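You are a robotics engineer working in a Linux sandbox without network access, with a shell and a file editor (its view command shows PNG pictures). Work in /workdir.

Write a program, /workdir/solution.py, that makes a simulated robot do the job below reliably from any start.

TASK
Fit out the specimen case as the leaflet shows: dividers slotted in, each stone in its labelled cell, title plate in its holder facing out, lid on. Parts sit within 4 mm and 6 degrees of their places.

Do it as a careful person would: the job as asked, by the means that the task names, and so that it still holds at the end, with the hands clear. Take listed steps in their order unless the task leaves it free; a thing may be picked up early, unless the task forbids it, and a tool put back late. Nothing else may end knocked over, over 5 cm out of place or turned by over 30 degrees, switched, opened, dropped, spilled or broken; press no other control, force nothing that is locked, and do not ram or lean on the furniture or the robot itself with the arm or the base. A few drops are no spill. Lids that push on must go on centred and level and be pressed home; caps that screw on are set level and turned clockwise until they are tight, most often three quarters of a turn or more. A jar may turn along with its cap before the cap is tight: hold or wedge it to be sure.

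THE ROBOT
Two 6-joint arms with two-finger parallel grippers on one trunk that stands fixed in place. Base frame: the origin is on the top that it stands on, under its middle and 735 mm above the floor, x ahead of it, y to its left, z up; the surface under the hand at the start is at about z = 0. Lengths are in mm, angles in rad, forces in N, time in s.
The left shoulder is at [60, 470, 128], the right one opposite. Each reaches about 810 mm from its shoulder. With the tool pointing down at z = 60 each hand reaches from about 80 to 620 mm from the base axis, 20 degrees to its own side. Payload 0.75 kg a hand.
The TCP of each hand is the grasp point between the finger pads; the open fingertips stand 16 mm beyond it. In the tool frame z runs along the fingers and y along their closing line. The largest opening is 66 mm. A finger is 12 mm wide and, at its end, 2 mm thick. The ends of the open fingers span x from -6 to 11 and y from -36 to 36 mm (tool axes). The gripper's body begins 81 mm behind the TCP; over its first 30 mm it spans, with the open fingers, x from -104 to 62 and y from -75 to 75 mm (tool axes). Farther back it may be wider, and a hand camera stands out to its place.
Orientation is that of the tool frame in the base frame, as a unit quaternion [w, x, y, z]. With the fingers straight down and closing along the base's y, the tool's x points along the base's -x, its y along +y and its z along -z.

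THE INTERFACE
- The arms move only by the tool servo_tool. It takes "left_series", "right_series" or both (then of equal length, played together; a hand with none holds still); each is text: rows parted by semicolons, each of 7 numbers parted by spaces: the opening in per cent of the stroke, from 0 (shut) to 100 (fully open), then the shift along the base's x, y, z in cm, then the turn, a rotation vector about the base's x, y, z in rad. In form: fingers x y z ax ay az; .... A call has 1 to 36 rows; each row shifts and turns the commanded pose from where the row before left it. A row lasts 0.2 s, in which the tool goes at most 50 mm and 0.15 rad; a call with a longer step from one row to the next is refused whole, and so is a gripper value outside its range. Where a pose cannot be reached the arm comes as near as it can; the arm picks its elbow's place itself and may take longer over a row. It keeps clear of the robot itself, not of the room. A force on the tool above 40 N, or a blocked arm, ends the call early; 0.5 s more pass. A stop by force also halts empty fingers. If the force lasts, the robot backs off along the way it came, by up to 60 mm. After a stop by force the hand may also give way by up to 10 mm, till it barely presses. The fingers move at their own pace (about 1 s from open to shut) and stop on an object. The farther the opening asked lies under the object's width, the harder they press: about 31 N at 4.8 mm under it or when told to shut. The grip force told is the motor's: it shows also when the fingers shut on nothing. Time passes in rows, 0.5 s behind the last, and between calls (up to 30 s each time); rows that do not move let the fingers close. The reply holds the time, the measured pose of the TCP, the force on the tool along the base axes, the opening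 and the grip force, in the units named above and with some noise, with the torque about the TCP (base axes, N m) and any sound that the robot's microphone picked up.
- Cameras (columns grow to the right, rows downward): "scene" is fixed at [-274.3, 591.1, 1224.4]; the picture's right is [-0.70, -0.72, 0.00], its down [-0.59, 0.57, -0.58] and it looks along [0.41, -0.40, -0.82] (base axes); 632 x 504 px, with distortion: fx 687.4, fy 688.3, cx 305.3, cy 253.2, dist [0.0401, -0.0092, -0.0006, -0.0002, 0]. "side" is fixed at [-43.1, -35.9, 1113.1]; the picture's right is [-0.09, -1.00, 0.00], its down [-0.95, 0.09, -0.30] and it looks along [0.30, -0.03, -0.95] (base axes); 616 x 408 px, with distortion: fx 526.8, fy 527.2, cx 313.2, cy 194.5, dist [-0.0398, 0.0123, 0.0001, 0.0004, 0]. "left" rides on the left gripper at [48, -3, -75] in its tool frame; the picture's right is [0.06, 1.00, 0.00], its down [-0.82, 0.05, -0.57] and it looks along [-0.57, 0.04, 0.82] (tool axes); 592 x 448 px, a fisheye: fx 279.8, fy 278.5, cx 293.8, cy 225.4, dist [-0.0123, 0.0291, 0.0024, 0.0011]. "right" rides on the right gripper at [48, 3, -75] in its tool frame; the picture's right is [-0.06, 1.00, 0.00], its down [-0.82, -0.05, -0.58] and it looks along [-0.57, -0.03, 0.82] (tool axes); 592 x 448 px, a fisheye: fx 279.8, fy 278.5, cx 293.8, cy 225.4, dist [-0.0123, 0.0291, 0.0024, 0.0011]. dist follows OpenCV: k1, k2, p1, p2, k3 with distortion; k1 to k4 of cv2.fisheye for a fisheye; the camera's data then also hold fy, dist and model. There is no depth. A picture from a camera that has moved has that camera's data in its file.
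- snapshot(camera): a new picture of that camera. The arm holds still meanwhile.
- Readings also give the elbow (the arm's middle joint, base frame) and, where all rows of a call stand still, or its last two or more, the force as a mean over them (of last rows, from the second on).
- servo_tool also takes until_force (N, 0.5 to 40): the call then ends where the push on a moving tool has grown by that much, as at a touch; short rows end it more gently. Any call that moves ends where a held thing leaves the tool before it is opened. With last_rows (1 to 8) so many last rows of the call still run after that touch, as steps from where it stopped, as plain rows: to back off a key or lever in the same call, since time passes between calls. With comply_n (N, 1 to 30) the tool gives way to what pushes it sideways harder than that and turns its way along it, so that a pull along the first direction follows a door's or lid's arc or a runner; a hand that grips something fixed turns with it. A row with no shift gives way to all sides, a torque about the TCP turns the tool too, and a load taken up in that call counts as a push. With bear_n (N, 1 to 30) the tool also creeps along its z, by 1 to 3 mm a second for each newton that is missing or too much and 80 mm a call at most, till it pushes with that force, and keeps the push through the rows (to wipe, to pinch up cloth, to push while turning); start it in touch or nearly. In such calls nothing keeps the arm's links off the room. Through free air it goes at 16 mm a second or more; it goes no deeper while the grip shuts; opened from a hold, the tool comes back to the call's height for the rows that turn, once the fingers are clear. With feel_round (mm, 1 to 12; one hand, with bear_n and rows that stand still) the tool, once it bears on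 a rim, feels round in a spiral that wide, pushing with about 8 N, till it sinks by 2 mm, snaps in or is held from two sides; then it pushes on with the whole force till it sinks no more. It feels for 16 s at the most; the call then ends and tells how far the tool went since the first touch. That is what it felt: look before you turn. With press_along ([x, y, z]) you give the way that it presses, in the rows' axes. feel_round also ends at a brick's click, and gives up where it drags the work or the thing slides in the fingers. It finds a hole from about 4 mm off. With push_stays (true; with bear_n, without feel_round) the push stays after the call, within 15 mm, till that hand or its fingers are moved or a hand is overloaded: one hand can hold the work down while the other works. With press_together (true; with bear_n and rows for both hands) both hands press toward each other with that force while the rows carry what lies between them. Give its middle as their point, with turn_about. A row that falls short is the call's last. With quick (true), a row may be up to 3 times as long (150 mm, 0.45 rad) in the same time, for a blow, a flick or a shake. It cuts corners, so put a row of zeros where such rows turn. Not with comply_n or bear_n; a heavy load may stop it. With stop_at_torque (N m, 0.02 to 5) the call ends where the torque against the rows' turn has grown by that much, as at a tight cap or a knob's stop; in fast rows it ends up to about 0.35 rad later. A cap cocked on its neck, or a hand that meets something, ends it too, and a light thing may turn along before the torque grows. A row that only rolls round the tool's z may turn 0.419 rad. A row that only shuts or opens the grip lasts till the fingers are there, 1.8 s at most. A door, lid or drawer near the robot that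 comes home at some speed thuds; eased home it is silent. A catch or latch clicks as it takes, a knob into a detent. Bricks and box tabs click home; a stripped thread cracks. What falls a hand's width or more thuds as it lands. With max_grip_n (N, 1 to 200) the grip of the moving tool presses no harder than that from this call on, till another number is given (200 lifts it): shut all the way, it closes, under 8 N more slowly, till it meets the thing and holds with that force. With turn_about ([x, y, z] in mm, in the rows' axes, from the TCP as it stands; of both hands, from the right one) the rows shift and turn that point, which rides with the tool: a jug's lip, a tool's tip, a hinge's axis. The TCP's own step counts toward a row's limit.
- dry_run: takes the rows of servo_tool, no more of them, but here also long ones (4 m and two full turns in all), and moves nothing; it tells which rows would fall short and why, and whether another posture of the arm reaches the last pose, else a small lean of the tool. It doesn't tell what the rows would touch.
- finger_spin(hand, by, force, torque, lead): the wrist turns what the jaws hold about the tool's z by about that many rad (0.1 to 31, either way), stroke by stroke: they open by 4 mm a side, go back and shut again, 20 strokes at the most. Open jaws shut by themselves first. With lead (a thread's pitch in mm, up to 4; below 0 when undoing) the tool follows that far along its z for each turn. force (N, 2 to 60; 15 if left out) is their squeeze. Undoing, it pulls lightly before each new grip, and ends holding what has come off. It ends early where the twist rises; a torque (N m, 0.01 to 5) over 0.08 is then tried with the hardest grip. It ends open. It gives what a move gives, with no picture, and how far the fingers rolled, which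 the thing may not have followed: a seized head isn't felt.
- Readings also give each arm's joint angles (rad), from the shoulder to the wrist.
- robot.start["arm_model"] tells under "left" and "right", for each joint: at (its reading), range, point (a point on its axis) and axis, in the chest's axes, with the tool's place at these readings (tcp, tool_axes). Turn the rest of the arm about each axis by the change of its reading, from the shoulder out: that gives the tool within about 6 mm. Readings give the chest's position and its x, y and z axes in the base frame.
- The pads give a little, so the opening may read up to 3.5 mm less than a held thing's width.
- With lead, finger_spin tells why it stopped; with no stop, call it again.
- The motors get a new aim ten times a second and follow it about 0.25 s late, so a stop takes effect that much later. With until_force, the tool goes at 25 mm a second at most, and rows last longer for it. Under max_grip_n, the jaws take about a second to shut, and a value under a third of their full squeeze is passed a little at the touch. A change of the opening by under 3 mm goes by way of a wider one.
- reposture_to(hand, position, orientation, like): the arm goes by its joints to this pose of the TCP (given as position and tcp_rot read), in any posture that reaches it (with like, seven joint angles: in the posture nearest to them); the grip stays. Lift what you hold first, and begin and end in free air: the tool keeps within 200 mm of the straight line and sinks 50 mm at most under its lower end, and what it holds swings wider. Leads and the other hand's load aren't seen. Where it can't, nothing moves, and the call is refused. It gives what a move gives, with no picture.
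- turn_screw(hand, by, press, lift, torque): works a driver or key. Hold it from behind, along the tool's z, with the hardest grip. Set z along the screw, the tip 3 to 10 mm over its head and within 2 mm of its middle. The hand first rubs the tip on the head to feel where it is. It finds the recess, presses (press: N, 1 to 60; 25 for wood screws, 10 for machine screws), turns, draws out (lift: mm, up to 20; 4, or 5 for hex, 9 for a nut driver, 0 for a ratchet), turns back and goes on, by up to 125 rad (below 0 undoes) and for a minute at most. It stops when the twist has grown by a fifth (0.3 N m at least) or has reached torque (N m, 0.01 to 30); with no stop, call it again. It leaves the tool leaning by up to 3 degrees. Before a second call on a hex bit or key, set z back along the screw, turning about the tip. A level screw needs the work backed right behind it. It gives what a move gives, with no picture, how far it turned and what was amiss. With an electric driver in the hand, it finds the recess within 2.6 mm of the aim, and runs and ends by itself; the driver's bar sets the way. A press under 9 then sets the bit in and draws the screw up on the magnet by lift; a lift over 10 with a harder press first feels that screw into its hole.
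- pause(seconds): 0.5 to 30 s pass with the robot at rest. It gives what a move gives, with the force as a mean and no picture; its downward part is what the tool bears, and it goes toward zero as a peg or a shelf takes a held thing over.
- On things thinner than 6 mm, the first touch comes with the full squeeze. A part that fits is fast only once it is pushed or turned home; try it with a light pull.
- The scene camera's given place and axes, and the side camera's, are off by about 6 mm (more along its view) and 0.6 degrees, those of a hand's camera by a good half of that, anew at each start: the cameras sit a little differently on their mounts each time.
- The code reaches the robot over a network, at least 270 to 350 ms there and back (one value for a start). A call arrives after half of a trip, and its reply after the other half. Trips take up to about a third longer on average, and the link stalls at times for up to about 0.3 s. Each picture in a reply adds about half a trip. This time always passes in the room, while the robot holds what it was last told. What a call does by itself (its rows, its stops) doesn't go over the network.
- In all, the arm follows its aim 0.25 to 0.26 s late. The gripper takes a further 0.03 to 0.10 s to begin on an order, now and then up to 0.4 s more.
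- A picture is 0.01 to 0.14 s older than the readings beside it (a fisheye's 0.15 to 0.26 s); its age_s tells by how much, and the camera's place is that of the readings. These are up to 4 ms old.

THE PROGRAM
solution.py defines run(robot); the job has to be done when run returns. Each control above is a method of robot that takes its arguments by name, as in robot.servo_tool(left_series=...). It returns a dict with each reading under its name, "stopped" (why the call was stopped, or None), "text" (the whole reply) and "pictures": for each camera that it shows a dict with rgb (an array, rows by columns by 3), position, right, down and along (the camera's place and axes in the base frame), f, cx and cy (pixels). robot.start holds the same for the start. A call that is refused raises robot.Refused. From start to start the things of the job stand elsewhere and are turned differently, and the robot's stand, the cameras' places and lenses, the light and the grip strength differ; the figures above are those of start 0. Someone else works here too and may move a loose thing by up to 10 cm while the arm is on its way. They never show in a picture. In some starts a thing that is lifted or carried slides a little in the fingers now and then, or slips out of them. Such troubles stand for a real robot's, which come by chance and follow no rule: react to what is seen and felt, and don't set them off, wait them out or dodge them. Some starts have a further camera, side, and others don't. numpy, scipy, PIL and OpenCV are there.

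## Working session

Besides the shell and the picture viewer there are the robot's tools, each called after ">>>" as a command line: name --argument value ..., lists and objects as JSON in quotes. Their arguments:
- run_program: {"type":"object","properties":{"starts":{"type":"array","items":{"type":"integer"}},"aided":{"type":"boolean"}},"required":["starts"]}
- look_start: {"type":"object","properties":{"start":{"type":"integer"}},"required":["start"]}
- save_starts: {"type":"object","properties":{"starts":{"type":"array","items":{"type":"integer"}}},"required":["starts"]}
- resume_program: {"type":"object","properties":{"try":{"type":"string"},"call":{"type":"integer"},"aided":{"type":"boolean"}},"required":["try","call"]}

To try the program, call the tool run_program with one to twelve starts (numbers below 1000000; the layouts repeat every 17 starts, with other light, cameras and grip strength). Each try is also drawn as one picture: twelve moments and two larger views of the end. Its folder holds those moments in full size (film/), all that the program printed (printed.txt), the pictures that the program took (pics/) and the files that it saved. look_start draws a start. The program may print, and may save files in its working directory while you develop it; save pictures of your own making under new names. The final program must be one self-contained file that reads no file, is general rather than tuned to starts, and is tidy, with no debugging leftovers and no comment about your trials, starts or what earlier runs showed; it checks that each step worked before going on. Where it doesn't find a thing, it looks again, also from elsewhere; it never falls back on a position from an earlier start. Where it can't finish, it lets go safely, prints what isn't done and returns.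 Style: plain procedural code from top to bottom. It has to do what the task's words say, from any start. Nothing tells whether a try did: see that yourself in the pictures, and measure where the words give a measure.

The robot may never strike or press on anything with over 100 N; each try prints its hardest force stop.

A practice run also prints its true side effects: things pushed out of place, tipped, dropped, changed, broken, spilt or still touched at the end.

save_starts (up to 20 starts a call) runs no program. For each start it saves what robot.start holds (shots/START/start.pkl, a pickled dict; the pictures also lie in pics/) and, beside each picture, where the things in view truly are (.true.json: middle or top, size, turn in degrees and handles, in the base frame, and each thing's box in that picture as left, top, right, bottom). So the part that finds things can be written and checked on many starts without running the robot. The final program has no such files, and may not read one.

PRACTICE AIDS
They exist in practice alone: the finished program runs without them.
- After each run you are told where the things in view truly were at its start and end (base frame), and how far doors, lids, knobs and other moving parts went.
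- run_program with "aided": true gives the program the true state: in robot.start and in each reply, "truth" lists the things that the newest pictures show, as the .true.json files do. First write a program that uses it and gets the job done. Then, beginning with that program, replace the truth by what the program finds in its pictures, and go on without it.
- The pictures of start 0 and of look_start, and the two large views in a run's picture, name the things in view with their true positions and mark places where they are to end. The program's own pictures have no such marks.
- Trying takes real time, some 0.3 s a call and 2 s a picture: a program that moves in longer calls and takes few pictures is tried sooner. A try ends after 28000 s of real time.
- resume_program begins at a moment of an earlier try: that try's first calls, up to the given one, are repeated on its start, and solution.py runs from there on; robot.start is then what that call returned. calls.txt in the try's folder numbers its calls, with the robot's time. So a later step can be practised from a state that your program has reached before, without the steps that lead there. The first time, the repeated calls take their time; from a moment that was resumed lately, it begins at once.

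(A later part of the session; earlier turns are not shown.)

```bash
cd /workdir; cat parts/10_geometry.py parts/20_arms.py parts/30_room.py
```

```text
import contextlib
import itertools

import cv2
import numpy as np
from scipy.optimize import least_squares, linear_sum_assignment
from scipy.spatial.transform import Rotation

cv2.setNumThreads(1)


class Trouble(Exception):
    """A step did not work out."""


class Lost(Trouble):
    """A thing was not found although the whole table has been searched."""


# --------------------------------------------------------------------------
# Poses: 4x4 matrices in mm, single or stacked
# --------------------------------------------------------------------------

def shift(x=0.0, y=0.0, z=0.0):
    pose = np.eye(4)
    pose[:3, 3] = x, y, z
    return pose


def turn(axis, angle):
    angle = np.asarray(angle, float)
    pose = np.tile(np.eye(4), angle.shape + (1, 1))
    i, j = {'x': (1, 2), 'y': (2, 0), 'z': (0, 1)}[axis]
    pose[..., i, i] = pose[..., j, j] = np.cos(angle)
    pose[..., j, i] = np.sin(angle)
    pose[..., i, j] = -np.sin(angle)
    return pose


def to_pose(vector):
    """The pose of a position followed by a rotation vector."""
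    pose = shift(*vector[:3])
    pose[:3, :3] = cv2.Rodrigues(np.array(vector[3:], float))[0]
    return pose


def gap(start, end):
    """The shift and the turn, along the base axes, that lead from one pose to another."""
    rotation = Rotation.from_matrix(end[:3, :3] @ start[:3, :3].T)
    return np.r_[end[:3, 3] - start[:3, 3], rotation.as_rotvec()]


def inverse(pose):
    return np.linalg.inv(pose)


def apply(pose, points):
    return np.asarray(points) @ pose[:3, :3].T + pose[:3, 3]


def length(vectors):
    return np.linalg.norm(vectors, axis=-1)


def heading(pose):
    return np.arctan2(pose[1, 0], pose[0, 0])


def box(x, y, z):
    """Middle and half size of the box with these three ranges."""
    low, high = np.sort([x, y, z], axis=1).T
    return np.r_[(low + high) / 2, (high - low) / 2]


def grid(*axes):
    return np.array(list(itertools.product(*axes)), float)


CORNERS = grid((-1, 1), (-1, 1), (-1, 1))


# --------------------------------------------------------------------------
# The arms
# --------------------------------------------------------------------------

HANDS = ('left', 'right')
OTHER = {'left': 'right', 'right': 'left'}
SIDE = {'left': 1, 'right': -1}
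SHOULDER = {hand: shift(60, 470 * SIDE[hand], 128) for hand in HANDS}
UPPER_ARM, UPPER_LEAN = np.hypot(60, 300), np.arctan2(60, 300)
FOREARM, WRIST_TO_TCP, FULL_OPENING = 300.0, 199.7, 66.0
JOINT_LOW = np.array([-2.9, -1.6, 0.48, -1.9, 0.35, -2.92])
JOINT_HIGH = np.array([2.9, 1.15, 2.9, 1.9, 2.08, 2.92])
POINTING_DOWN = np.diag([-1.0, 1, -1, 1])
CAMERA_MOUNT = {'left': to_pose([48, -3, -74.8, -0.4905, -0.4614, 1.4593]),
                'right': to_pose([48, 3, -74.0, -0.4694, -0.4977, 1.5742])}
# Usual size of an arm's errors: six joint zeros, its stand, its camera's mount.
ERROR_SIZE = np.repeat([0.02, 0.05, 3, 0.005, 4, 0.005], 3)

arms = {}       # for each hand: joints, opening, errors, held thing
things = {}     # for each thing that has been found: pose, shape
doubted = set()  # the things that are no longer where they were seen
rests = []      # pose and boxes of the blocks between which the strips stand at first
failed_grasps = []  # the poses of the TCP at which a grasp has failed
session = {}    # the robot


def free_hands():
    return [hand for hand in HANDS if not arms[hand]['held']]


def nearest_hand(point):
    return min(free_hands(), key=lambda hand: length(SHOULDER[hand][:3, 3] - point))


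def links(hand, joints):
    """Poses of the elbow and of the TCP for these joint angles."""
    q = np.moveaxis(np.asarray(joints), -1, 0)
    elbow = (SHOULDER[hand] @ turn('z', q[0]) @ turn('y', q[1]) @ shift(60, 0, 300)
             @ turn('y', q[2] - np.pi / 2))
    tool = (elbow @ shift(FOREARM) @ turn('x', q[3]) @ turn('y', q[4]) @ turn('x', q[5])
            @ turn('y', np.pi / 2) @ shift(z=WRIST_TO_TCP))
    return elbow, tool


def solve_joints(hand, tool):
    """Joint angles for a pose of the TCP; the arm is stretched out where it is too far."""
    wrist = tool[..., :3, 3] - tool[..., :3, 2] * WRIST_TO_TCP - SHOULDER[hand][:3, 3]
    x, y, z = np.moveaxis(wrist, -1, 0)
    cosine = (length(wrist) ** 2 - UPPER_ARM ** 2 - FOREARM ** 2) / (2 * UPPER_ARM * FOREARM)
    bend = np.arccos(np.clip(cosine, -1, 1))
    swing = np.arctan2(y, x)
    lean = (np.arctan2(np.hypot(x, y), z) - UPPER_LEAN
            - np.arctan2(FOREARM * np.sin(bend), UPPER_ARM + FOREARM * np.cos(bend)))
    elbow = bend + UPPER_LEAN
    rest = turn('y', np.pi / 2 - lean - elbow) @ turn('z', -swing) @ tool @ turn('y', -np.pi / 2)
    return np.stack([swing, lean, elbow, np.arctan2(rest[..., 1, 0], -rest[..., 2, 0]),
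                     np.arccos(np.clip(rest[..., 0, 0], -1, 1)),
                     np.arctan2(rest[..., 0, 1], rest[..., 0, 2])], axis=-1)


def tool_pose(hand, joints=None, errors=None):
    """Where the TCP truly is when the joints read like this (as now, if not given)."""
    joints = arms[hand]['joints'] if joints is None else joints
    errors = arms[hand]['errors'] if errors is None else errors
    return to_pose(errors[6:12]) @ links(hand, joints + errors[:6])[1]


def joints_for(hand, tool):
    """The joint readings at which the TCP truly has this pose."""
    errors = arms[hand]['errors']
    return solve_joints(hand, inverse(to_pose(errors[6:12])) @ tool) - errors[:6]


def joint_margin(joints):
    return np.minimum(joints - JOINT_LOW, JOINT_HIGH - joints).min(axis=-1)


def motor_aim(hand, joints, push):
    """The pose to command so that the soft joints come to these angles.

    Each joint sags under the arm's weight and trails by its friction; push (-1 to 1)
    is the share of that friction which the motor is to take up, and which way.
    """
    elbow, tool = links(hand, joints + np.r_[np.zeros((1, 6)), np.eye(6) * 1e-4])
    energy = (0.52 * elbow[:, 2, 3] + 0.6 * (elbow @ [150, 0, 0, 1])[:, 2]
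              + 0.9 * (tool @ [-15, 0, -105, 1])[:, 2])
    torque = (energy[0] - energy[1:]) * 98.1
    sag = torque * [0, 2.85, 2.4, 12, 12, 0]
    friction = np.array([4.8, 3.5 + 1.15 * abs(torque[1]), 8, 2.6, 1.5, 5.8])
    return links(hand, joints + (friction * push - sag) / 1000)[1]


def take_readings(reply):
    for hand in HANDS:
        w, x, y, z = reply[hand + '_tcp_rot']
        tool = to_pose(np.r_[reply[hand + '_position'],
                             Rotation.from_quat([x, y, z, w]).as_rotvec()])
        arms[hand].update(joints=solve_joints(hand, tool), width=reply[hand + '_gripper_width'])
        if arms[hand]['held']:
            things[arms[hand]['held']]['pose'] = tool_pose(hand) @ arms[hand]['in_hand']


def check_grips():
    """Notice a thing that has slipped out: the fingers have then closed further."""
    for arm in arms.values():
        if arm['held'] and arm['width'] < 0.4 * arm['grip']:
            name, arm['held'] = arm['held'], None
            doubted.add(name)
            raise Trouble(f'the {name} has slipped out of the fingers')


def servo(hand, steps):
    """Send rows of shifts and turns (mm, rad). Tells why the arm was stopped, if it was."""
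    percent = np.clip(100 * arms[hand]['opening'] / FULL_OPENING, 0, 100)
    rows = []
    for step in steps:
        parts = 1 + int(max(length(step[:3]) / 49, length(step[3:]) / 0.148))
        values = percent, *step[:3] / 10 / parts, *step[3:] / parts
        rows += [' '.join(f'{value:.5f}' for value in values)] * parts
    for first in range(0, len(rows), 36):
        series = {hand + '_series': '; '.join(rows[first:first + 36])}
        try:
            reply = session['robot'].servo_tool(**series)
        except session['robot'].Refused as refusal:
            raise Trouble(f'a move of the {hand} arm was refused') from refusal
        take_readings(reply)
        if reply['stopped'] or len(steps) > 4:
            arms[hand]['aimed'] = arms[hand]['joints']
        check_grips()
        if reply['stopped']:
            return reply['stopped']
    return None


def follow(hand, path, boost=1.0):
    """Run through a list of joint angles, one a row, and ease off the motors at its end."""
    arm = arms[hand]
    aims = [motor_aim(hand, arm['aimed'], 0)]
    for before, joints in zip([arm['joints'], *path], path):
        aims.append(motor_aim(hand, joints, boost * np.clip((joints - before) / 0.002, -1, 1)))
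    aims += [aims[-1], aims[-1], motor_aim(hand, path[-1], 0)]
    stopped = servo(hand, [gap(a, b) for a, b in zip(aims, aims[1:])])
    # A small miss is partly chance, so only half of it is put down to the aim.
    miss = gap(tool_pose(hand), tool_pose(hand, path[-1]))
    by_chance = not stopped and length(miss[:3]) < 3.5
    arm['aimed'] = (arm['joints'] + path[-1]) / 2 if by_chance else arm['joints']
    return stopped


def paced(hand, path, step):
    """Rows along a dense path of joint angles, with a gentle start and end."""
    tools = links(hand, path)[1]
    strides = np.maximum(length(np.diff(tools[:, :3, 3], axis=0)) / step,
                         length(np.diff(tools[:, :3, :3], axis=0).reshape(-1, 9)) / 0.16)
    covered = np.r_[0, np.cumsum(strides + 1e-9)]
    speeds = np.minimum(1, 0.45 * np.arange(1, np.ceil(covered[-1] / 2) + 2))
    marks = np.cumsum(np.r_[speeds, speeds[::-1]])
    marks *= covered[-1] / marks[-1]
    return np.stack([np.interp(marks, covered, angles) for angles in path.T], axis=1)


def straight_path(hand, start, end):
    way = gap(start, end)
    tools = []
    for share in np.linspace(0, 1, 3 + int(length(way[:3]) / 8 + length(way[3:]) / 0.05)):
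        tools.append(to_pose(way * share) @ shift(*-start[:3, 3]) @ start)
        tools[-1][:3, 3] += start[:3, 3]
    return joints_for(hand, np.array(tools))


def slide(hand, goal, step=20):
    """Move the TCP in a straight line. Tells why the arm was stopped, if it was."""
    path = straight_path(hand, tool_pose(hand), goal)
    if joint_margin(path).min() < -0.1:
        raise Trouble(f'the {hand} arm cannot reach that far')
    return follow(hand, paced(hand, path, step))


def settle(hand, goal, within=0.7, lever=60):
    """Correct what the joints' friction has left, until the TCP is that near its goal."""
    for _ in range(3):
        miss = gap(tool_pose(hand), goal)
        if max(length(miss[:3]), length(miss[3:]) * lever) < within:
            return
        if length(miss[:3]) > 8 or length(miss[3:]) > 0.05:
            slide(hand, goal)
        else:
            follow(hand, [joints_for(hand, goal)], boost=0.7)


def set_opening(hand, opening):
    arms[hand]['opening'] = min(opening, FULL_OPENING)
    servo(hand, np.zeros((4, 6)))


# --------------------------------------------------------------------------
# Keeping clear of things
# --------------------------------------------------------------------------

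MAT_TOP = 9.0
LOOSE_TOP, HOVER = 50.0, 74.0    # no way leads lower than the one; hands wait at the other
BODY_BALLS = np.array(
    [(0, y, -104, 30) for y in (-50, 0, 50)] + [(50, 0, -88, 18), (0, 0, -150, 46)]
    + [(x, y, -120, 34) for x in (-35, -75) for y in (-20, 20)] + [(0, 0, -205, 58)], float)
FIXTURES = np.array([box((-56, 56), (-56, 56), (0, 70)), box((-30, 30), (-30, 30), (0, 1100))])
STANDS = {hand: [(68, 470 * SIDE[hand], 11, x, y, 11) for x, y in ((100, 42), (72, 72), (42, 100))]
          for hand in HANDS}
BASE_RADIUS, BASE_TOP = 108.0, 84.0     # the robot keeps each hand this far off its own arm's base


def finger_points(opening, side):
    """Corners of one finger's outline at several heights, in the tool frame."""
    return np.array([(x, side * (opening / 2 + y), 16 - up)
                     for up in (0, 6, 12, 18, 24, 30, 36, 44, 52, 61, 74)
                     for x in (-1.5 - 0.42 * up, 4, 9 + 0.2 * up if up < 60 else 31)
                     for y in (0.11 * up, 0.5 + 0.47 * up)])


def hand_balls(opening, load=None):
    """Balls (x, y, z, radius in the tool frame) that cover the hand and what it holds."""
    points = [finger_points(opening, side) for side in (-1, 1)]
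    points = np.vstack(points + ([] if load is None else [load]))
    carriages = [(0, side * (opening / 2 + 14), -68, 28) for side in (-1, 1)]
    return np.vstack([np.c_[points, np.zeros(len(points))], carriages, BODY_BALLS])


def carried_points(name, in_hand):
    """Points all over a thing's boxes, in the frame of the hand that holds it."""
    return apply(in_hand, np.vstack([
        grid(*[np.linspace(m - h, m + h, 2 + int(h / 12)) for m, h in zip(part[:3], part[3:])])
        for part in things[name]['shape']['boxes']]))


def arm_balls(hand, joints, balls):
    """Middles (pose, ball, xyz) and radii of the balls that cover an arm."""
    errors = arms[hand]['errors']
    elbow, tool = to_pose(errors[6:12]) @ np.array(links(hand, np.atleast_2d(joints) + errors[:6]))
    in_hand = balls[:, :3] @ tool[:, :3, :3].transpose(0, 2, 1) + tool[:, None, :3, 3]
    along = np.linspace(0, 1, 6)[:, None]
    joint = elbow[:, None, :3, 3]
    forearm = joint + along * FOREARM * elbow[:, None, :3, 0]
    upper = joint + 0.8 * along * (SHOULDER[hand][:3, 3] - joint)
    return np.concatenate([in_hand, forearm, upper], axis=1), np.r_[balls[:, 3], [50] * 12]


def present_balls(hand):
    arm = arms[hand]
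    load = carried_points(arm['held'], arm['in_hand']) if arm['held'] else None
    return hand_balls(max(arm['width'], arm['opening']), load)


def distance_from(beyond):
    """The distance from a body, given how far points lie beyond its faces along each axis."""
    return np.sqrt((np.maximum(beyond, 0) ** 2).sum(axis=0)) + np.minimum(beyond.max(axis=0), 0)


def base_gap(hand, joints, balls):
    """For each row of joint angles, how near the hand comes to its own arm's base."""
    tool = links(hand, np.atleast_2d(joints))[1]
    x, y, z = (tool[:, :3, :3] @ balls[:, :3].T + tool[:, :3, 3:]).transpose(1, 0, 2)
    aside = np.sqrt((x - SHOULDER[hand][0, 3]) ** 2 + (y - SHOULDER[hand][1, 3]) ** 2)
    return (distance_from(np.array([aside - BASE_RADIUS, z - BASE_TOP])) - balls[:, 3]).min(axis=1)


def clearance(hand, joints, balls=None, ignore=(), floor=LOOSE_TOP, other_arm=True):
    """For each row of joint angles, how near the arm comes to anything (60 mm at most)."""
    balls = present_balls(hand) if balls is None else balls
    middles, radii = arm_balls(hand, joints, balls)
    room = np.minimum((middles[..., 2] - radii).min(axis=1) - floor, base_gap(hand, joints, balls))
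    room = np.minimum(room, arm_gap(hand, middles, radii) if other_arm else 60).clip(max=60)
    points = np.float32(middles.reshape(-1, 3).T.copy())
    obstacles = [(np.eye(4), FIXTURES), (np.eye(4), STANDS[hand]), *rests]
    obstacles += [(thing['pose'], thing['shape']['boxes']) for name, thing in things.items()
                  if name not in (*ignore, *doubted, arms[hand]['held'])]
    for pose, boxes in obstacles:
        back, boxes = np.float32(inverse(pose)), np.float32(boxes).T.copy()
        local = back[:3, :3] @ points + back[:3, 3:]
        low, high = (boxes[:3] - boxes[3:]).min(axis=1), (boxes[:3] + boxes[3:]).max(axis=1)
        beyond = np.maximum(low[:, None] - local, local - high[:, None]).max(axis=0)
        near = np.flatnonzero(beyond.reshape(len(room), -1) - radii < room[:, None])
        local = local.take(near, axis=1)[:, None]
        away = distance_from(np.abs(local - boxes[:3, :, None]) - boxes[3:, :, None])
        np.minimum.at(room, near // len(radii), away.min(axis=0) - radii[near % len(radii)])
    return room


def arm_gap(hand, middles, radii):
    """For each pose, the distance of an arm's balls from the other arm as that stands now."""
    other = OTHER[hand]
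    theirs, sizes = arm_balls(other, arms[other]['joints'], hand_balls(arms[other]['width']))
    return ball_distance(middles, radii, theirs[0], sizes)


def ball_distance(middles, radii, others, other_radii):
    """For each pose, the least distance of its balls from a set of other balls."""
    keep, keep_other = thinned(radii), thinned(other_radii)
    apart = length(middles[:, keep, None] - others[keep_other])
    return (apart - np.maximum(radii[keep, None], 4) - np.maximum(other_radii[keep_other], 4)
            ).min(axis=(1, 2))


def thinned(radii):
    return (radii > 0) | (np.arange(len(radii)) % 5 == 0)


def rest_joints(hand):
    return joints_for(hand, shift(260, 400 * SIDE[hand], 230) @ POINTING_DOWN)


def free_path(hand, goal):
    """A dense path of joint angles to the goal that keeps off everything known, or None."""
    start = arms[hand]['joints']

    def raised(joints, up, least=0.0):
        tool = tool_pose(hand, joints)
        for back in np.linspace(least, 0.4, 9):
            inward = (SHOULDER[hand][:2, 3] - tool[:2, 3]) * back
            higher = joints_for(hand, shift(*inward, up) @ tool)
            if joint_margin(higher) > 0:
                return higher
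        return joints

    routes = [[]]
    for via in ([], [rest_joints(hand)]):
        for up, back in ((13, 0), (22, 0), (40, 0), (10, 0.25), (90, 0), (60, 0.25), (150, 0), (120, 0.25)):
            first, last = raised(start, up, back), raised(goal, up, back)
            routes += [[*via, last], [first, *via], [first, *via, last]]
    ends = clearance(hand, [start, goal]) - 2
    for route in routes if ends[1] > 2 else ():
        corners = [start, *route, goal]
        path = np.vstack([np.linspace(a, b, 2 + int(np.abs(b - a) @ [40, 40, 30, 15, 15, 10]))
                          for a, b in zip(corners, corners[1:])])
        places = links(hand, path)[1][:, :3, 3]
        wanted = np.minimum(ends[0] + length(places - places[0]) / 5,
                            ends[1] + length(places - places[-1]) / 5)
        if (clearance(hand, path) > np.minimum(wanted, 22)).all():
            return path
    return None


def travel(hand, goal):
    """Take the arm through free air to these joint angles; the other arm makes room."""
    other = OTHER[hand]
    path = free_path(hand, goal)
    crowded = path is None or arm_gap(hand, *arm_balls(hand, goal, present_balls(hand)))[0] < 50
    if crowded and not arms[other]['held']:
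        aside = free_path(other, rest_joints(other))
        if aside is not None:
            follow(other, paced(other, aside, 40))
            path = free_path(hand, goal)
    if path is None:
        raise Trouble(f'the {hand} arm has no free way')
    if follow(hand, paced(hand, path, 24 if arms[hand]['held'] else 40)):
        raise Trouble(f'the {hand} arm was stopped on its way')


def rest(hand):
    if np.abs(arms[hand]['joints'] - rest_joints(hand)).max() > 0.1:
        travel(hand, rest_joints(hand))


def hover_pose(hand, tool):
    """The tool pose above this one at which the hand and its load clear the case and the base."""
    balls = present_balls(hand)
    tool = shift(z=max(HOVER - (apply(tool, balls[:, :3])[:, 2] - balls[:, 3]).min(), 0)) @ tool
    outward = tool[:2, 3] - SHOULDER[hand][:2, 3]
    missing = max(35 - base_gap(hand, joints_for(hand, tool), balls)[0], 0)
    return shift(*outward / length(outward) * missing) @ tool


def rise(hand):
    goal = hover_pose(hand, tool_pose(hand))
    if goal[2, 3] > tool_pose(hand)[2, 3] + 5 and slide(hand, goal, step=14):
        raise Trouble(f'the {hand} hand was stopped on its way up')
```

```bash
cd /workdir; cat parts/40_pictures.py parts/45_shapes.py parts/50_fit.py
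```

```text
# --------------------------------------------------------------------------
# Pictures from the hand cameras
# --------------------------------------------------------------------------

BEST_SIGHT = np.radians(12)     # from the tool's axis: the part of the picture the fingers leave free


def camera_pose(shot, errors=None):
    hand = shot['hand']
    errors = arms[hand]['errors'] if errors is None else errors
    tool = shot['correction'] @ tool_pose(hand, shot['joints'], errors)
    return tool @ to_pose(errors[12:]) @ CAMERA_MOUNT[hand]


def project(shot, points):
    """Pixels of points given in the camera's frame."""
    radius = np.hypot(points[..., 0], points[..., 1]) + 1e-9
    angle = np.minimum(np.arctan2(radius, points[..., 2]), 1.5)
    scale = angle * np.polyval(np.r_[shot['dist'][::-1], 1], angle ** 2) / radius
    return points[..., :2] * scale[..., None] * shot['focal'] + shot['centre']


def sample(image, pixels, interpolation=cv2.INTER_LINEAR):
    pixels = pixels.astype(np.float32)
    return cv2.remap(image, pixels[..., 0], pixels[..., 1], interpolation)


def photograph(hand):
    picture = session['robot'].snapshot(camera=hand)['pictures'][hand]
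    return {'hand': hand, 'joints': arms[hand]['joints'], 'rgb': np.array(picture['rgb']),
            'focal': np.array([picture['f'], picture['fy']]), 'dist': np.array(picture['dist']),
            'centre': np.array([picture['cx'], picture['cy']]), 'correction': np.eye(4),
            'arms': {name: (arm['joints'], arm['width']) for name, arm in arms.items()}}


def cover(mask, shot, points, border):
    """Clear the pixels of a mask that lie within the outline of some points of the room."""
    points = apply(inverse(camera_pose(shot)), points)
    if (ahead := points[:, 2] > 0).any():
        outline = cv2.convexHull(np.int32(project(shot, points[ahead])))
        cv2.fillConvexPoly(mask, outline, 0)
        cv2.polylines(mask, [outline], True, 0, border)


def open_view(shot):
    """Mask of the pixels in which the robot is not in its own way."""
    if 'open' in shot:
        return shot['open']
    mask = shot['open'] = np.zeros(shot['rgb'].shape[:2], np.uint8)
    cv2.circle(mask, np.int32(shot['centre']).tolist(), int(1.1 * shot['focal'][0]), 1, -1)
    cv2.rectangle(mask, (0, 0), (mask.shape[1] - 1, mask.shape[0] - 1), 0, 4)
    for hand, (joints, width) in shot['arms'].items():
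        tool = tool_pose(hand, joints)
        for side in (-1, 1):
            finger = apply(tool, finger_points(width, side))
            for first in range(0, len(finger) - 6, 6):
                cover(mask, shot, finger[first:first + 12], 5)
            carriage = grid((-35, 30), side * (width / 2 + np.array([8, 36])), (-50, -74))
            cover(mask, shot, apply(tool, carriage), 5)
        middles, radii = arm_balls(hand, joints, hand_balls(width))
        count = 12 if hand == shot['hand'] else len(radii)
        depths = apply(inverse(camera_pose(shot)), middles[0])[:, 2]
        for middle, radius, depth in zip(middles[0, -count:], radii[-count:], depths[-count:]):
            if 0 < radius < 2 * depth:
                cover(mask, shot, middle + CORNERS * radius * 0.63, 1)
    return mask


def without(shot, names):
    """The picture with these things painted over."""
    keep = np.ones(shot['rgb'].shape[:2], np.float32)
    for thing in (things[name] for name in names):
        for part in thing['shape']['screens']:
            along = np.eye(3)[part[3:].argmax()] * part[3:].max()
            for share in np.linspace(-7 / 8, 7 / 8, 8):
                piece = part[:3] + share * along + CORNERS * (part[3:] - 7 / 8 * along)
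                cover(keep, shot, apply(thing['pose'], piece), 6)
    fill = (cv2.GaussianBlur(shot['rgb'] * keep[..., None], (0, 0), 10)
            / (cv2.GaussianBlur(keep, (0, 0), 10)[..., None] + 1e-4))
    share = np.minimum(2 * cv2.GaussianBlur(1 - keep, (0, 0), 2), 1)[..., None]
    return shot | {'rgb': np.uint8(shot['rgb'] * (1 - share) + fill * share)}


def plan_points(frame, size, scale):
    """Points in rows (along y) and columns (along x) that tile a rectangle round a frame."""
    x, y = np.meshgrid(*[(np.arange(round(side / scale)) + 0.5) * scale - side / 2 for side in size])
    return apply(frame, np.dstack([x, y, 0 * x]))


def plan_view(shot, frame, size, scale):
    """The picture as it falls on a rectangle in the frame's xy plane, and where it is valid."""
    columns, rows = (round(side / scale) for side in size)
    coarse = 4 if columns % 4 == rows % 4 == 0 and columns > 200 else 1
    pixels = project(shot, plan_points(inverse(camera_pose(shot)) @ frame, size, scale * coarse))
    pixels = cv2.resize(np.float32(pixels), (columns, rows))
    valid = sample(open_view(shot), pixels, cv2.INTER_NEAREST) > 0
    return sample(shot['rgb'], pixels).astype(np.float32), valid


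def behind(eye, points, boxes, shrink):
    """Which points are hidden from the eye by one of the boxes."""
    rays = (points - eye)[:, None] + 1e-9
    half = np.maximum(boxes[:, 3:] - shrink, 0.1)
    one, two = (boxes[:, :3] - half - eye) / rays, (boxes[:, :3] + half - eye) / rays
    enter, leave = np.minimum(one, two).max(axis=-1), np.maximum(one, two).min(axis=-1)
    return ((enter < leave) & (enter < 1) & (leave > 0)).any(axis=1)


def hidden(eye, points, skip=()):
    """Which points of the room a known thing hides from the eye."""
    covered = behind(eye, points, FIXTURES, 0)
    for name, thing in things.items():
        if name not in skip and name not in doubted:
            back = inverse(thing['pose'])
            covered |= behind(apply(back, eye), apply(back, points), thing['shape']['screens'], 0.3)
    return covered


def view_pose(hand, target, bearing, slant, distance):
    """The tool pose whose camera looks at the target along a bearing, slanted from the plumb."""
    sight = shift(*target) @ turn('z', bearing) @ turn('y', -np.asarray(slant))
    return (sight @ shift(z=distance) @ turn('y', BEST_SIGHT) @ POINTING_DOWN
            @ shift(*-CAMERA_MOUNT[hand][:3, 3]))


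def behind_arm(hand, eye, points):
    """Which points an arm hides from the eye."""
    middles, radii = arm_balls(hand, arms[hand]['joints'], hand_balls(arms[hand]['width']))
    rays, middles = (points - eye)[:, None], middles[0] - eye
    along = np.clip((rays * middles).sum(axis=2) / length(rays) ** 2, 0, 1)
    return (length(along[..., None] * rays - middles) < radii + 5).any(axis=1)


def look(hand, points, eye, skip=()):
    """Photograph some points from as near to the wished place as the arm can safely get."""
    points, other = np.atleast_2d(points), OTHER[hand]
    target, busy = points.mean(axis=0), bool(arms[other]['held'])
    arms[hand]['opening'] = 0 if arms[hand]['held'] else FULL_OPENING
    choices = grid(np.radians(range(0, 360, 15)), np.radians(range(-10, 70, 10)))
    tools = np.vstack([view_pose(hand, target, *choices.T, length(eye - target) * factor)
                       for factor in (1, 1.25, 1.6, 2)])
    joints = joints_for(hand, tools)
    reachable = joint_margin(joints) > 0.02
    joints, eyes = joints[reachable], (tools @ CAMERA_MOUNT[hand])[reachable, :3, 3]
    cost = length(eyes - eye) + 8 * np.abs(joints - arms[hand]['joints']).sum(axis=1)
    views = []
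    for index in np.argsort(cost):
        if len(views) < 25 and clearance(hand, joints[index], other_arm=busy)[0] > 24:
            unseen = hidden(eyes[index], points, skip) | (busy & behind_arm(other, eyes[index], points))
            views.append((cost[index] + 400 * unseen.mean(), index))
    for _, index in sorted(views)[:6]:
        if not busy and behind_arm(other, eyes[index], points).any():
            rest(other)
        if not busy or free_path(hand, joints[index]) is not None:
            travel(hand, joints[index])
            return photograph(hand)
    raise Trouble(f'the {hand} camera cannot get a view')


# --------------------------------------------------------------------------
# The shapes of the job's things
# --------------------------------------------------------------------------

def edges(*corners, closed=False, piece=12, ink=False):
    """Pieces (middle, half vector, printed or not) of the line through some corners."""
    corners = np.array(corners, float)
    pieces = []
    for start, end in zip(corners, np.roll(corners, -1, axis=0) if closed else corners[1:]):
        count = max(1, round(length(end - start) / piece))
        pieces += [np.r_[start + (end - start) * (index + 0.5) / count,
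                         (end - start) * 0.42 / count, ink] for index in range(count)]
    return np.array(pieces)


def rectangle(half_x, half_y, z, **options):
    return edges((half_x, half_y, z), (-half_x, half_y, z), (-half_x, -half_y, z),
                 (half_x, -half_y, z), closed=True, **options)


def circle(x, y, z, radius, count=14, **options):
    angles = np.arange(count) * 2 * np.pi / count
    radius /= np.cos(np.pi / count) ** 0.7
    return edges(*np.c_[x + radius * np.cos(angles), y + radius * np.sin(angles), 0 * angles + z],
                 closed=True, piece=99, **options)


def make_shape(boxes, *edge_lists, screens=None):
    boxes = np.reshape(boxes, (-1, 6))
    return {'boxes': boxes, 'screens': boxes if screens is None else np.reshape(screens, (-1, 6)),
            'edges': np.vstack([np.zeros((0, 7)), *edge_lists])}


# The outline of the open fingers as a hand's camera sees it, in the tool frame.
FINGERS = make_shape([(0, 0, -200, 1, 1, 1)], *[line for s in (-1, 1) for line in (
    edges((6.7, 33 * s, 16), (0.2, 33 * s, 16), piece=2.2),
    edges((-1.9, 33 * s, 14), (-6.5, 33 * s, -14), piece=6),
    edges((8.9, 35 * s, 14), (13.2, 45 * s, -8), piece=5))])

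# The case's frame lies on the middle of its card, x away from the plate holder.
CARD_HEIGHT, LINER_HEIGHT, RIM_HEIGHT, PITCH = 19.4, 33.6, 41.6, 62.0
CELLS = grid((PITCH, 0, -PITCH), np.array([1.5, 0.5, -0.5, -1.5]) * PITCH, [0])
RING_OFFSET, RING_RADIUS = -3.1, 18.6
# How much each cell's ring darkens the card in red, green and blue.
RING_INKS = np.array([(6, 8, 4), (3, 4, 9), (7, 4, 6), (1, 1, 1), (3, 6.5, 7), (4, 6, 7),
                      (7, 6, 3), (0, 0.5, 9), (1, 1, 1), (1, 9, 4), (1, 1, 1), (1, 5, 9)])
CASE_WALLS = [wall for s in (-1, 1) for wall in (
    box((96 * s, 102 * s), (-133, 133), (-10, RIM_HEIGHT)),
    box((-102, 102), (127 * s, 133 * s), (-10, RIM_HEIGHT)),
    box((91 * s, 96 * s), (-127, 127), (0, LINER_HEIGHT)),
    box((-96, 96), (122 * s, 127 * s), (0, LINER_HEIGHT)))]
HOLDER_POSTS = [post for s in (-1, 1) for post in (
    box((-109.3, -107.3), (29.5 * s, 39.5 * s), (-8, 17.5)),
    box((-109.3, -102), (36.3 * s, 39.5 * s), (-8, 17.5)))]
RINGS = make_shape(CASE_WALLS, *[circle(*cell, RING_RADIUS, ink=True) for cell in CELLS])
CASE = make_shape(
    CASE_WALLS + [box((-96, 96), (-127, 127), (-10, 0)), box((-109.3, -102), (-39.5, 39.5), (-8, 17.5))],
    *[circle(*cell + (RING_OFFSET, 0, 0), RING_RADIUS, ink=True) for cell in CELLS],
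    rectangle(102, 133, RIM_HEIGHT), rectangle(91, 122, LINER_HEIGHT), rectangle(91, 122, 0, piece=24),
    rectangle(102, 133, -10, piece=24), screens=CASE_WALLS + HOLDER_POSTS)

# The lid's frame lies on the middle of its top.
LID_BARS = [bar for s in (-1, 1) for bar in (box((83.7 * s, 95.5 * s), (-126.3, 126.3), (-8, 0)),
                                             box((-95.5, 95.5), (114.3 * s, 126.3 * s), (-8, 0)))]
KNOB = box((-7, 7), (-7, 7), (0, 21.5))
LID = make_shape([box((-95.5, 95.5), (-126.3, 126.3), (-8, 0)), KNOB],
                 rectangle(95.5, 126.3, 0), rectangle(83.7, 114.3, 0), rectangle(95.5, 126.3, -8, piece=24),
                 circle(0, 0, 21.5, 9.2, count=12), screens=LID_BARS)


def slab(half_length, half_width, half_height, notches=(), notched_edge=1):
    """A strip that stands along x round its middle, notched from its upper or lower edge."""
    x, z = half_length, half_height
    lines = [edges((end, -half_width, level), (end, half_width, level))
             for end in (-x, x) for level in (-z, z)]
    for y in (-half_width, half_width):
        outline = [(x, y, -z), (-x, y, -z), (-x, y, z)]
        for place in notches:
            outline += [(place - 2.2, y, z), (place - 2.2, y, 0), (place + 2.2, y, 0), (place + 2.2, y, z)]
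        lines.append(edges(*np.array(outline + [(x, y, z)]) * (1, 1, notched_edge), closed=True, piece=10))
    return make_shape([(0, 0, 0, x, half_width, z)], *lines)


LONG_DIVIDER = slab(126.5, 2, 13, (-PITCH, 0, PITCH))
SHORT_DIVIDER = slab(95.5, 2, 13, (-PITCH / 2, PITCH / 2), -1)
PLATE = slab(35, 1.5, 15.5)

MAT_BORDER = [bar for s in (-1, 1) for bar in (box((151.7 * s, 159.5 * s), (-440, 440), (-MAT_TOP, 0)),
                                               box((-159.5, 159.5), (428 * s, 440 * s), (-MAT_TOP, 0)))]
MAT = make_shape([box((-159.5, 159.5), (-440, 440), (-MAT_TOP, 0))], rectangle(159.5, 440, 0, piece=24),
                 rectangle(151.7, 428, 0, piece=24), screens=MAT_BORDER)
# The shelf beyond the mat's far right corner, in the frame of the mat.
SHELF = make_shape([box((294, 420), (-462, -900), (-MAT_TOP, 135))])
# The leaflet's frame lies on the middle of its lower edge; it leans back along x.
LEAFLET = make_shape(
    [box((0.46 * z, 190), (-213, 213), (z, z + 20)) for z in range(0, 280, 20)],
    edges((129, 210.7, 276), (0, 210.7, 1), (0, -210.7, 1), (129, -210.7, 276), piece=16),
    screens=[box((0.47 * z + 24, 150), (-205, 205), (z, z + 40)) for z in range(0, 240, 40)])


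# --------------------------------------------------------------------------
# Fitting a thing's edges to pictures
# --------------------------------------------------------------------------

def trace(shot, shape, pose, spread, skip):
    """Search across each visible edge piece of a shape for edges in the picture.

    Gives, for each piece, the offsets (pixels) and weights of the edges found, and how a
    small change of the pose, in units of spread, moves the piece across itself.
    """
    camera = camera_pose(shot)
    to_camera, eye = inverse(camera) @ pose, camera[:3, 3]
    pieces = shape['edges']
    spots = pieces[:, None, :3] + np.linspace(-1, 1, 7)[:, None] * pieces[:, None, 3:6]
    pixels = project(shot, apply(to_camera, spots))
    tangent = pixels[:, -1] - pixels[:, 0]
    seen = sample(open_view(shot), pixels, cv2.INTER_NEAREST).all(axis=1) & (length(tangent) > 2)
    for end in (0, -1):
        seen[seen] = ~(hidden(eye, apply(pose, spots[seen, end]), skip)
                       | behind(apply(inverse(pose), eye), spots[seen, end], shape['screens'], 0.3))
    if not seen.any():
        return None
    pieces, pixels, tangent = pieces[seen], pixels[seen], tangent[seen]
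    normal = tangent[:, ::-1] * [1, -1] / length(tangent)[:, None]
    moved = [project(shot, apply(to_camera @ to_pose(nudge), pieces[:, :3]))
             for nudge in np.diag(spread) / 100]
    rates = ((np.array(moved) - pixels[:, 3]) * normal).sum(axis=2).T * 100

    reach = int(np.clip(2.5 * np.percentile(length(rates), 90), 3, 45)) + 4
    offsets = np.arange(-reach, reach + 0.1, 0.5)
    band = (pixels[:, :, None] + normal[:, None, None] * offsets[:, None]).reshape(-1, len(offsets), 2)
    colours = sample(shot['rgb'].astype(np.float32), band, cv2.INTER_CUBIC)
    colours = colours.reshape(len(pieces), 7, -1, 3).mean(axis=1)
    smooth = cv2.GaussianBlur(colours, (7, 1), 1.1)
    level = cv2.blur(colours.mean(axis=2), (17, 1)) + 12
    step = length(np.roll(smooth, 1, axis=1) - np.roll(smooth, -1, axis=1))
    before, after = np.roll(smooth, 5, axis=1), np.roll(smooth, -5, axis=1)
    line = np.maximum(length(before + after - 2 * smooth) - length(before - after), 0) / 2
    ink = pieces[:, 6:] > 0
    strength = np.where(ink, length(before + after - 2 * smooth), step) / level
    low, high = np.roll(strength, 1, axis=1), np.roll(strength, -1, axis=1)
    peak = (strength > low) & (strength >= high) & (np.abs(offsets) < reach - 2.5)
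    peak &= sample(open_view(shot), band[3::7], cv2.INTER_NEAREST) > 0
    place = offsets + 0.25 * (low - high) / np.minimum(low + high - 2 * strength, -1e-6)
    contrast = np.where(ink, line / level, strength) * peak
    best = np.argsort(-contrast, axis=1)[:, :8]
    contrast = np.take_along_axis(contrast, best, axis=1)
    return {'points': pieces[:, :3], 'pixels': pixels[:, 3], 'normal': normal, 'rates': rates,
            'offsets': np.take_along_axis(place * peak, best, axis=1),
            'weights': contrast ** 2 / (contrast ** 2 + 0.06 ** 2)}


def agreement(offsets, weights, predicted, blur):
    """How well each piece lies on a picture edge, and that edge's offset."""
    match = weights * np.exp(-0.5 * np.minimum((offsets - predicted[..., None]) / blur, 9) ** 2)
    nearest = match.argmax(axis=-1)[..., None]
    return (np.take_along_axis(match, nearest, axis=-1)[..., 0],
            np.take_along_axis(np.broadcast_to(offsets, match.shape), nearest, axis=-1)[..., 0])


def best_change(rates, offsets, weights, done, tries):
    """The change of pose, in units of its spread, that lays the most pieces on edges."""
    guesses = np.zeros((1, 6))
    if tries:
        places = np.arange(-50, 50.1, 0.5)
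        table = agreement(offsets[:, None], weights[:, None], places, 1.5)[0]
        table -= cv2.blur(table, (41, 1))
        random = np.random.default_rng(0)
        for scatter in (1.0, 0.3):
            guesses = np.repeat(guesses, tries // len(guesses), axis=0)
            guesses = guesses + scatter * random.normal(size=guesses.shape)
            columns = np.clip(np.rint(guesses @ rates.T * 2).astype(int) + 100, 0, 200)
            score = table[np.arange(len(rates)), columns].sum(axis=1)
            guesses = guesses[np.argsort(-score)[:16]]
        guesses = np.vstack([guesses, np.zeros(6)])
    for blur in (2, 1.5, 1.2, 1, 0.8, 0.8, 0.8) if tries else (1, 0.8, 0.7, 0.6, 0.6):
        match, target = agreement(offsets, weights, guesses @ rates.T, blur)
        normal = np.einsum('gn,ni,nj->gij', match / blur ** 2, rates, rates) + np.eye(6)
        pull = (match * target / blur ** 2) @ rates - done
        guesses = np.linalg.solve(normal, pull[..., None])[..., 0]
    score = agreement(offsets, weights, guesses @ rates.T, 0.8)[0].sum(axis=1)
    return guesses[np.argmax(score - 0.5 * length(guesses + done) ** 2)]


def fit(shape, pose, shots, spread, skip=(), tries=2400):
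    """Lay a shape on the pictures, starting from a pose that is off by about spread.

    The spread is in the shape's axes (3 in mm, 3 in degrees). Gives the pose and a quality
    (0 to 1) that is high if the pictures confirm many edges, in every part of the shape.
    """
    spread = np.r_[spread[:3], np.radians(spread[3:])] + 1e-4
    done = np.zeros(6)
    for scale, tries in ((1, tries), (0.3, tries // 4), (0.05, 0)):
        traces = [found for shot in shots
                  if (found := trace(shot, shape, pose, spread * scale, skip))]
        if not traces:
            return pose, 0.0
        points, rates, offsets, weights = (np.vstack([found[key] for found in traces])
                                           for key in ('points', 'rates', 'offsets', 'weights'))
        scale = scale if tries else 1
        rates = rates if tries else rates / 0.05
        change = best_change(rates, offsets, weights, done * scale, tries)
        pose = pose @ to_pose(change * scale * spread)
        done += change * scale
    match = agreement(offsets, weights, rates @ change, 0.9)[0]
    part = (3 * points[:, 0] / (np.abs(shape['edges'][:, 0]).max() + 0.1) + 3).astype(int)
    shares = (np.bincount(part, match) + 6 * match.mean()) / (np.bincount(part) + 6)
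    return pose, (2 * match.mean() + shares.min()) / 3 * match.sum() / (match.sum() + 3)
```

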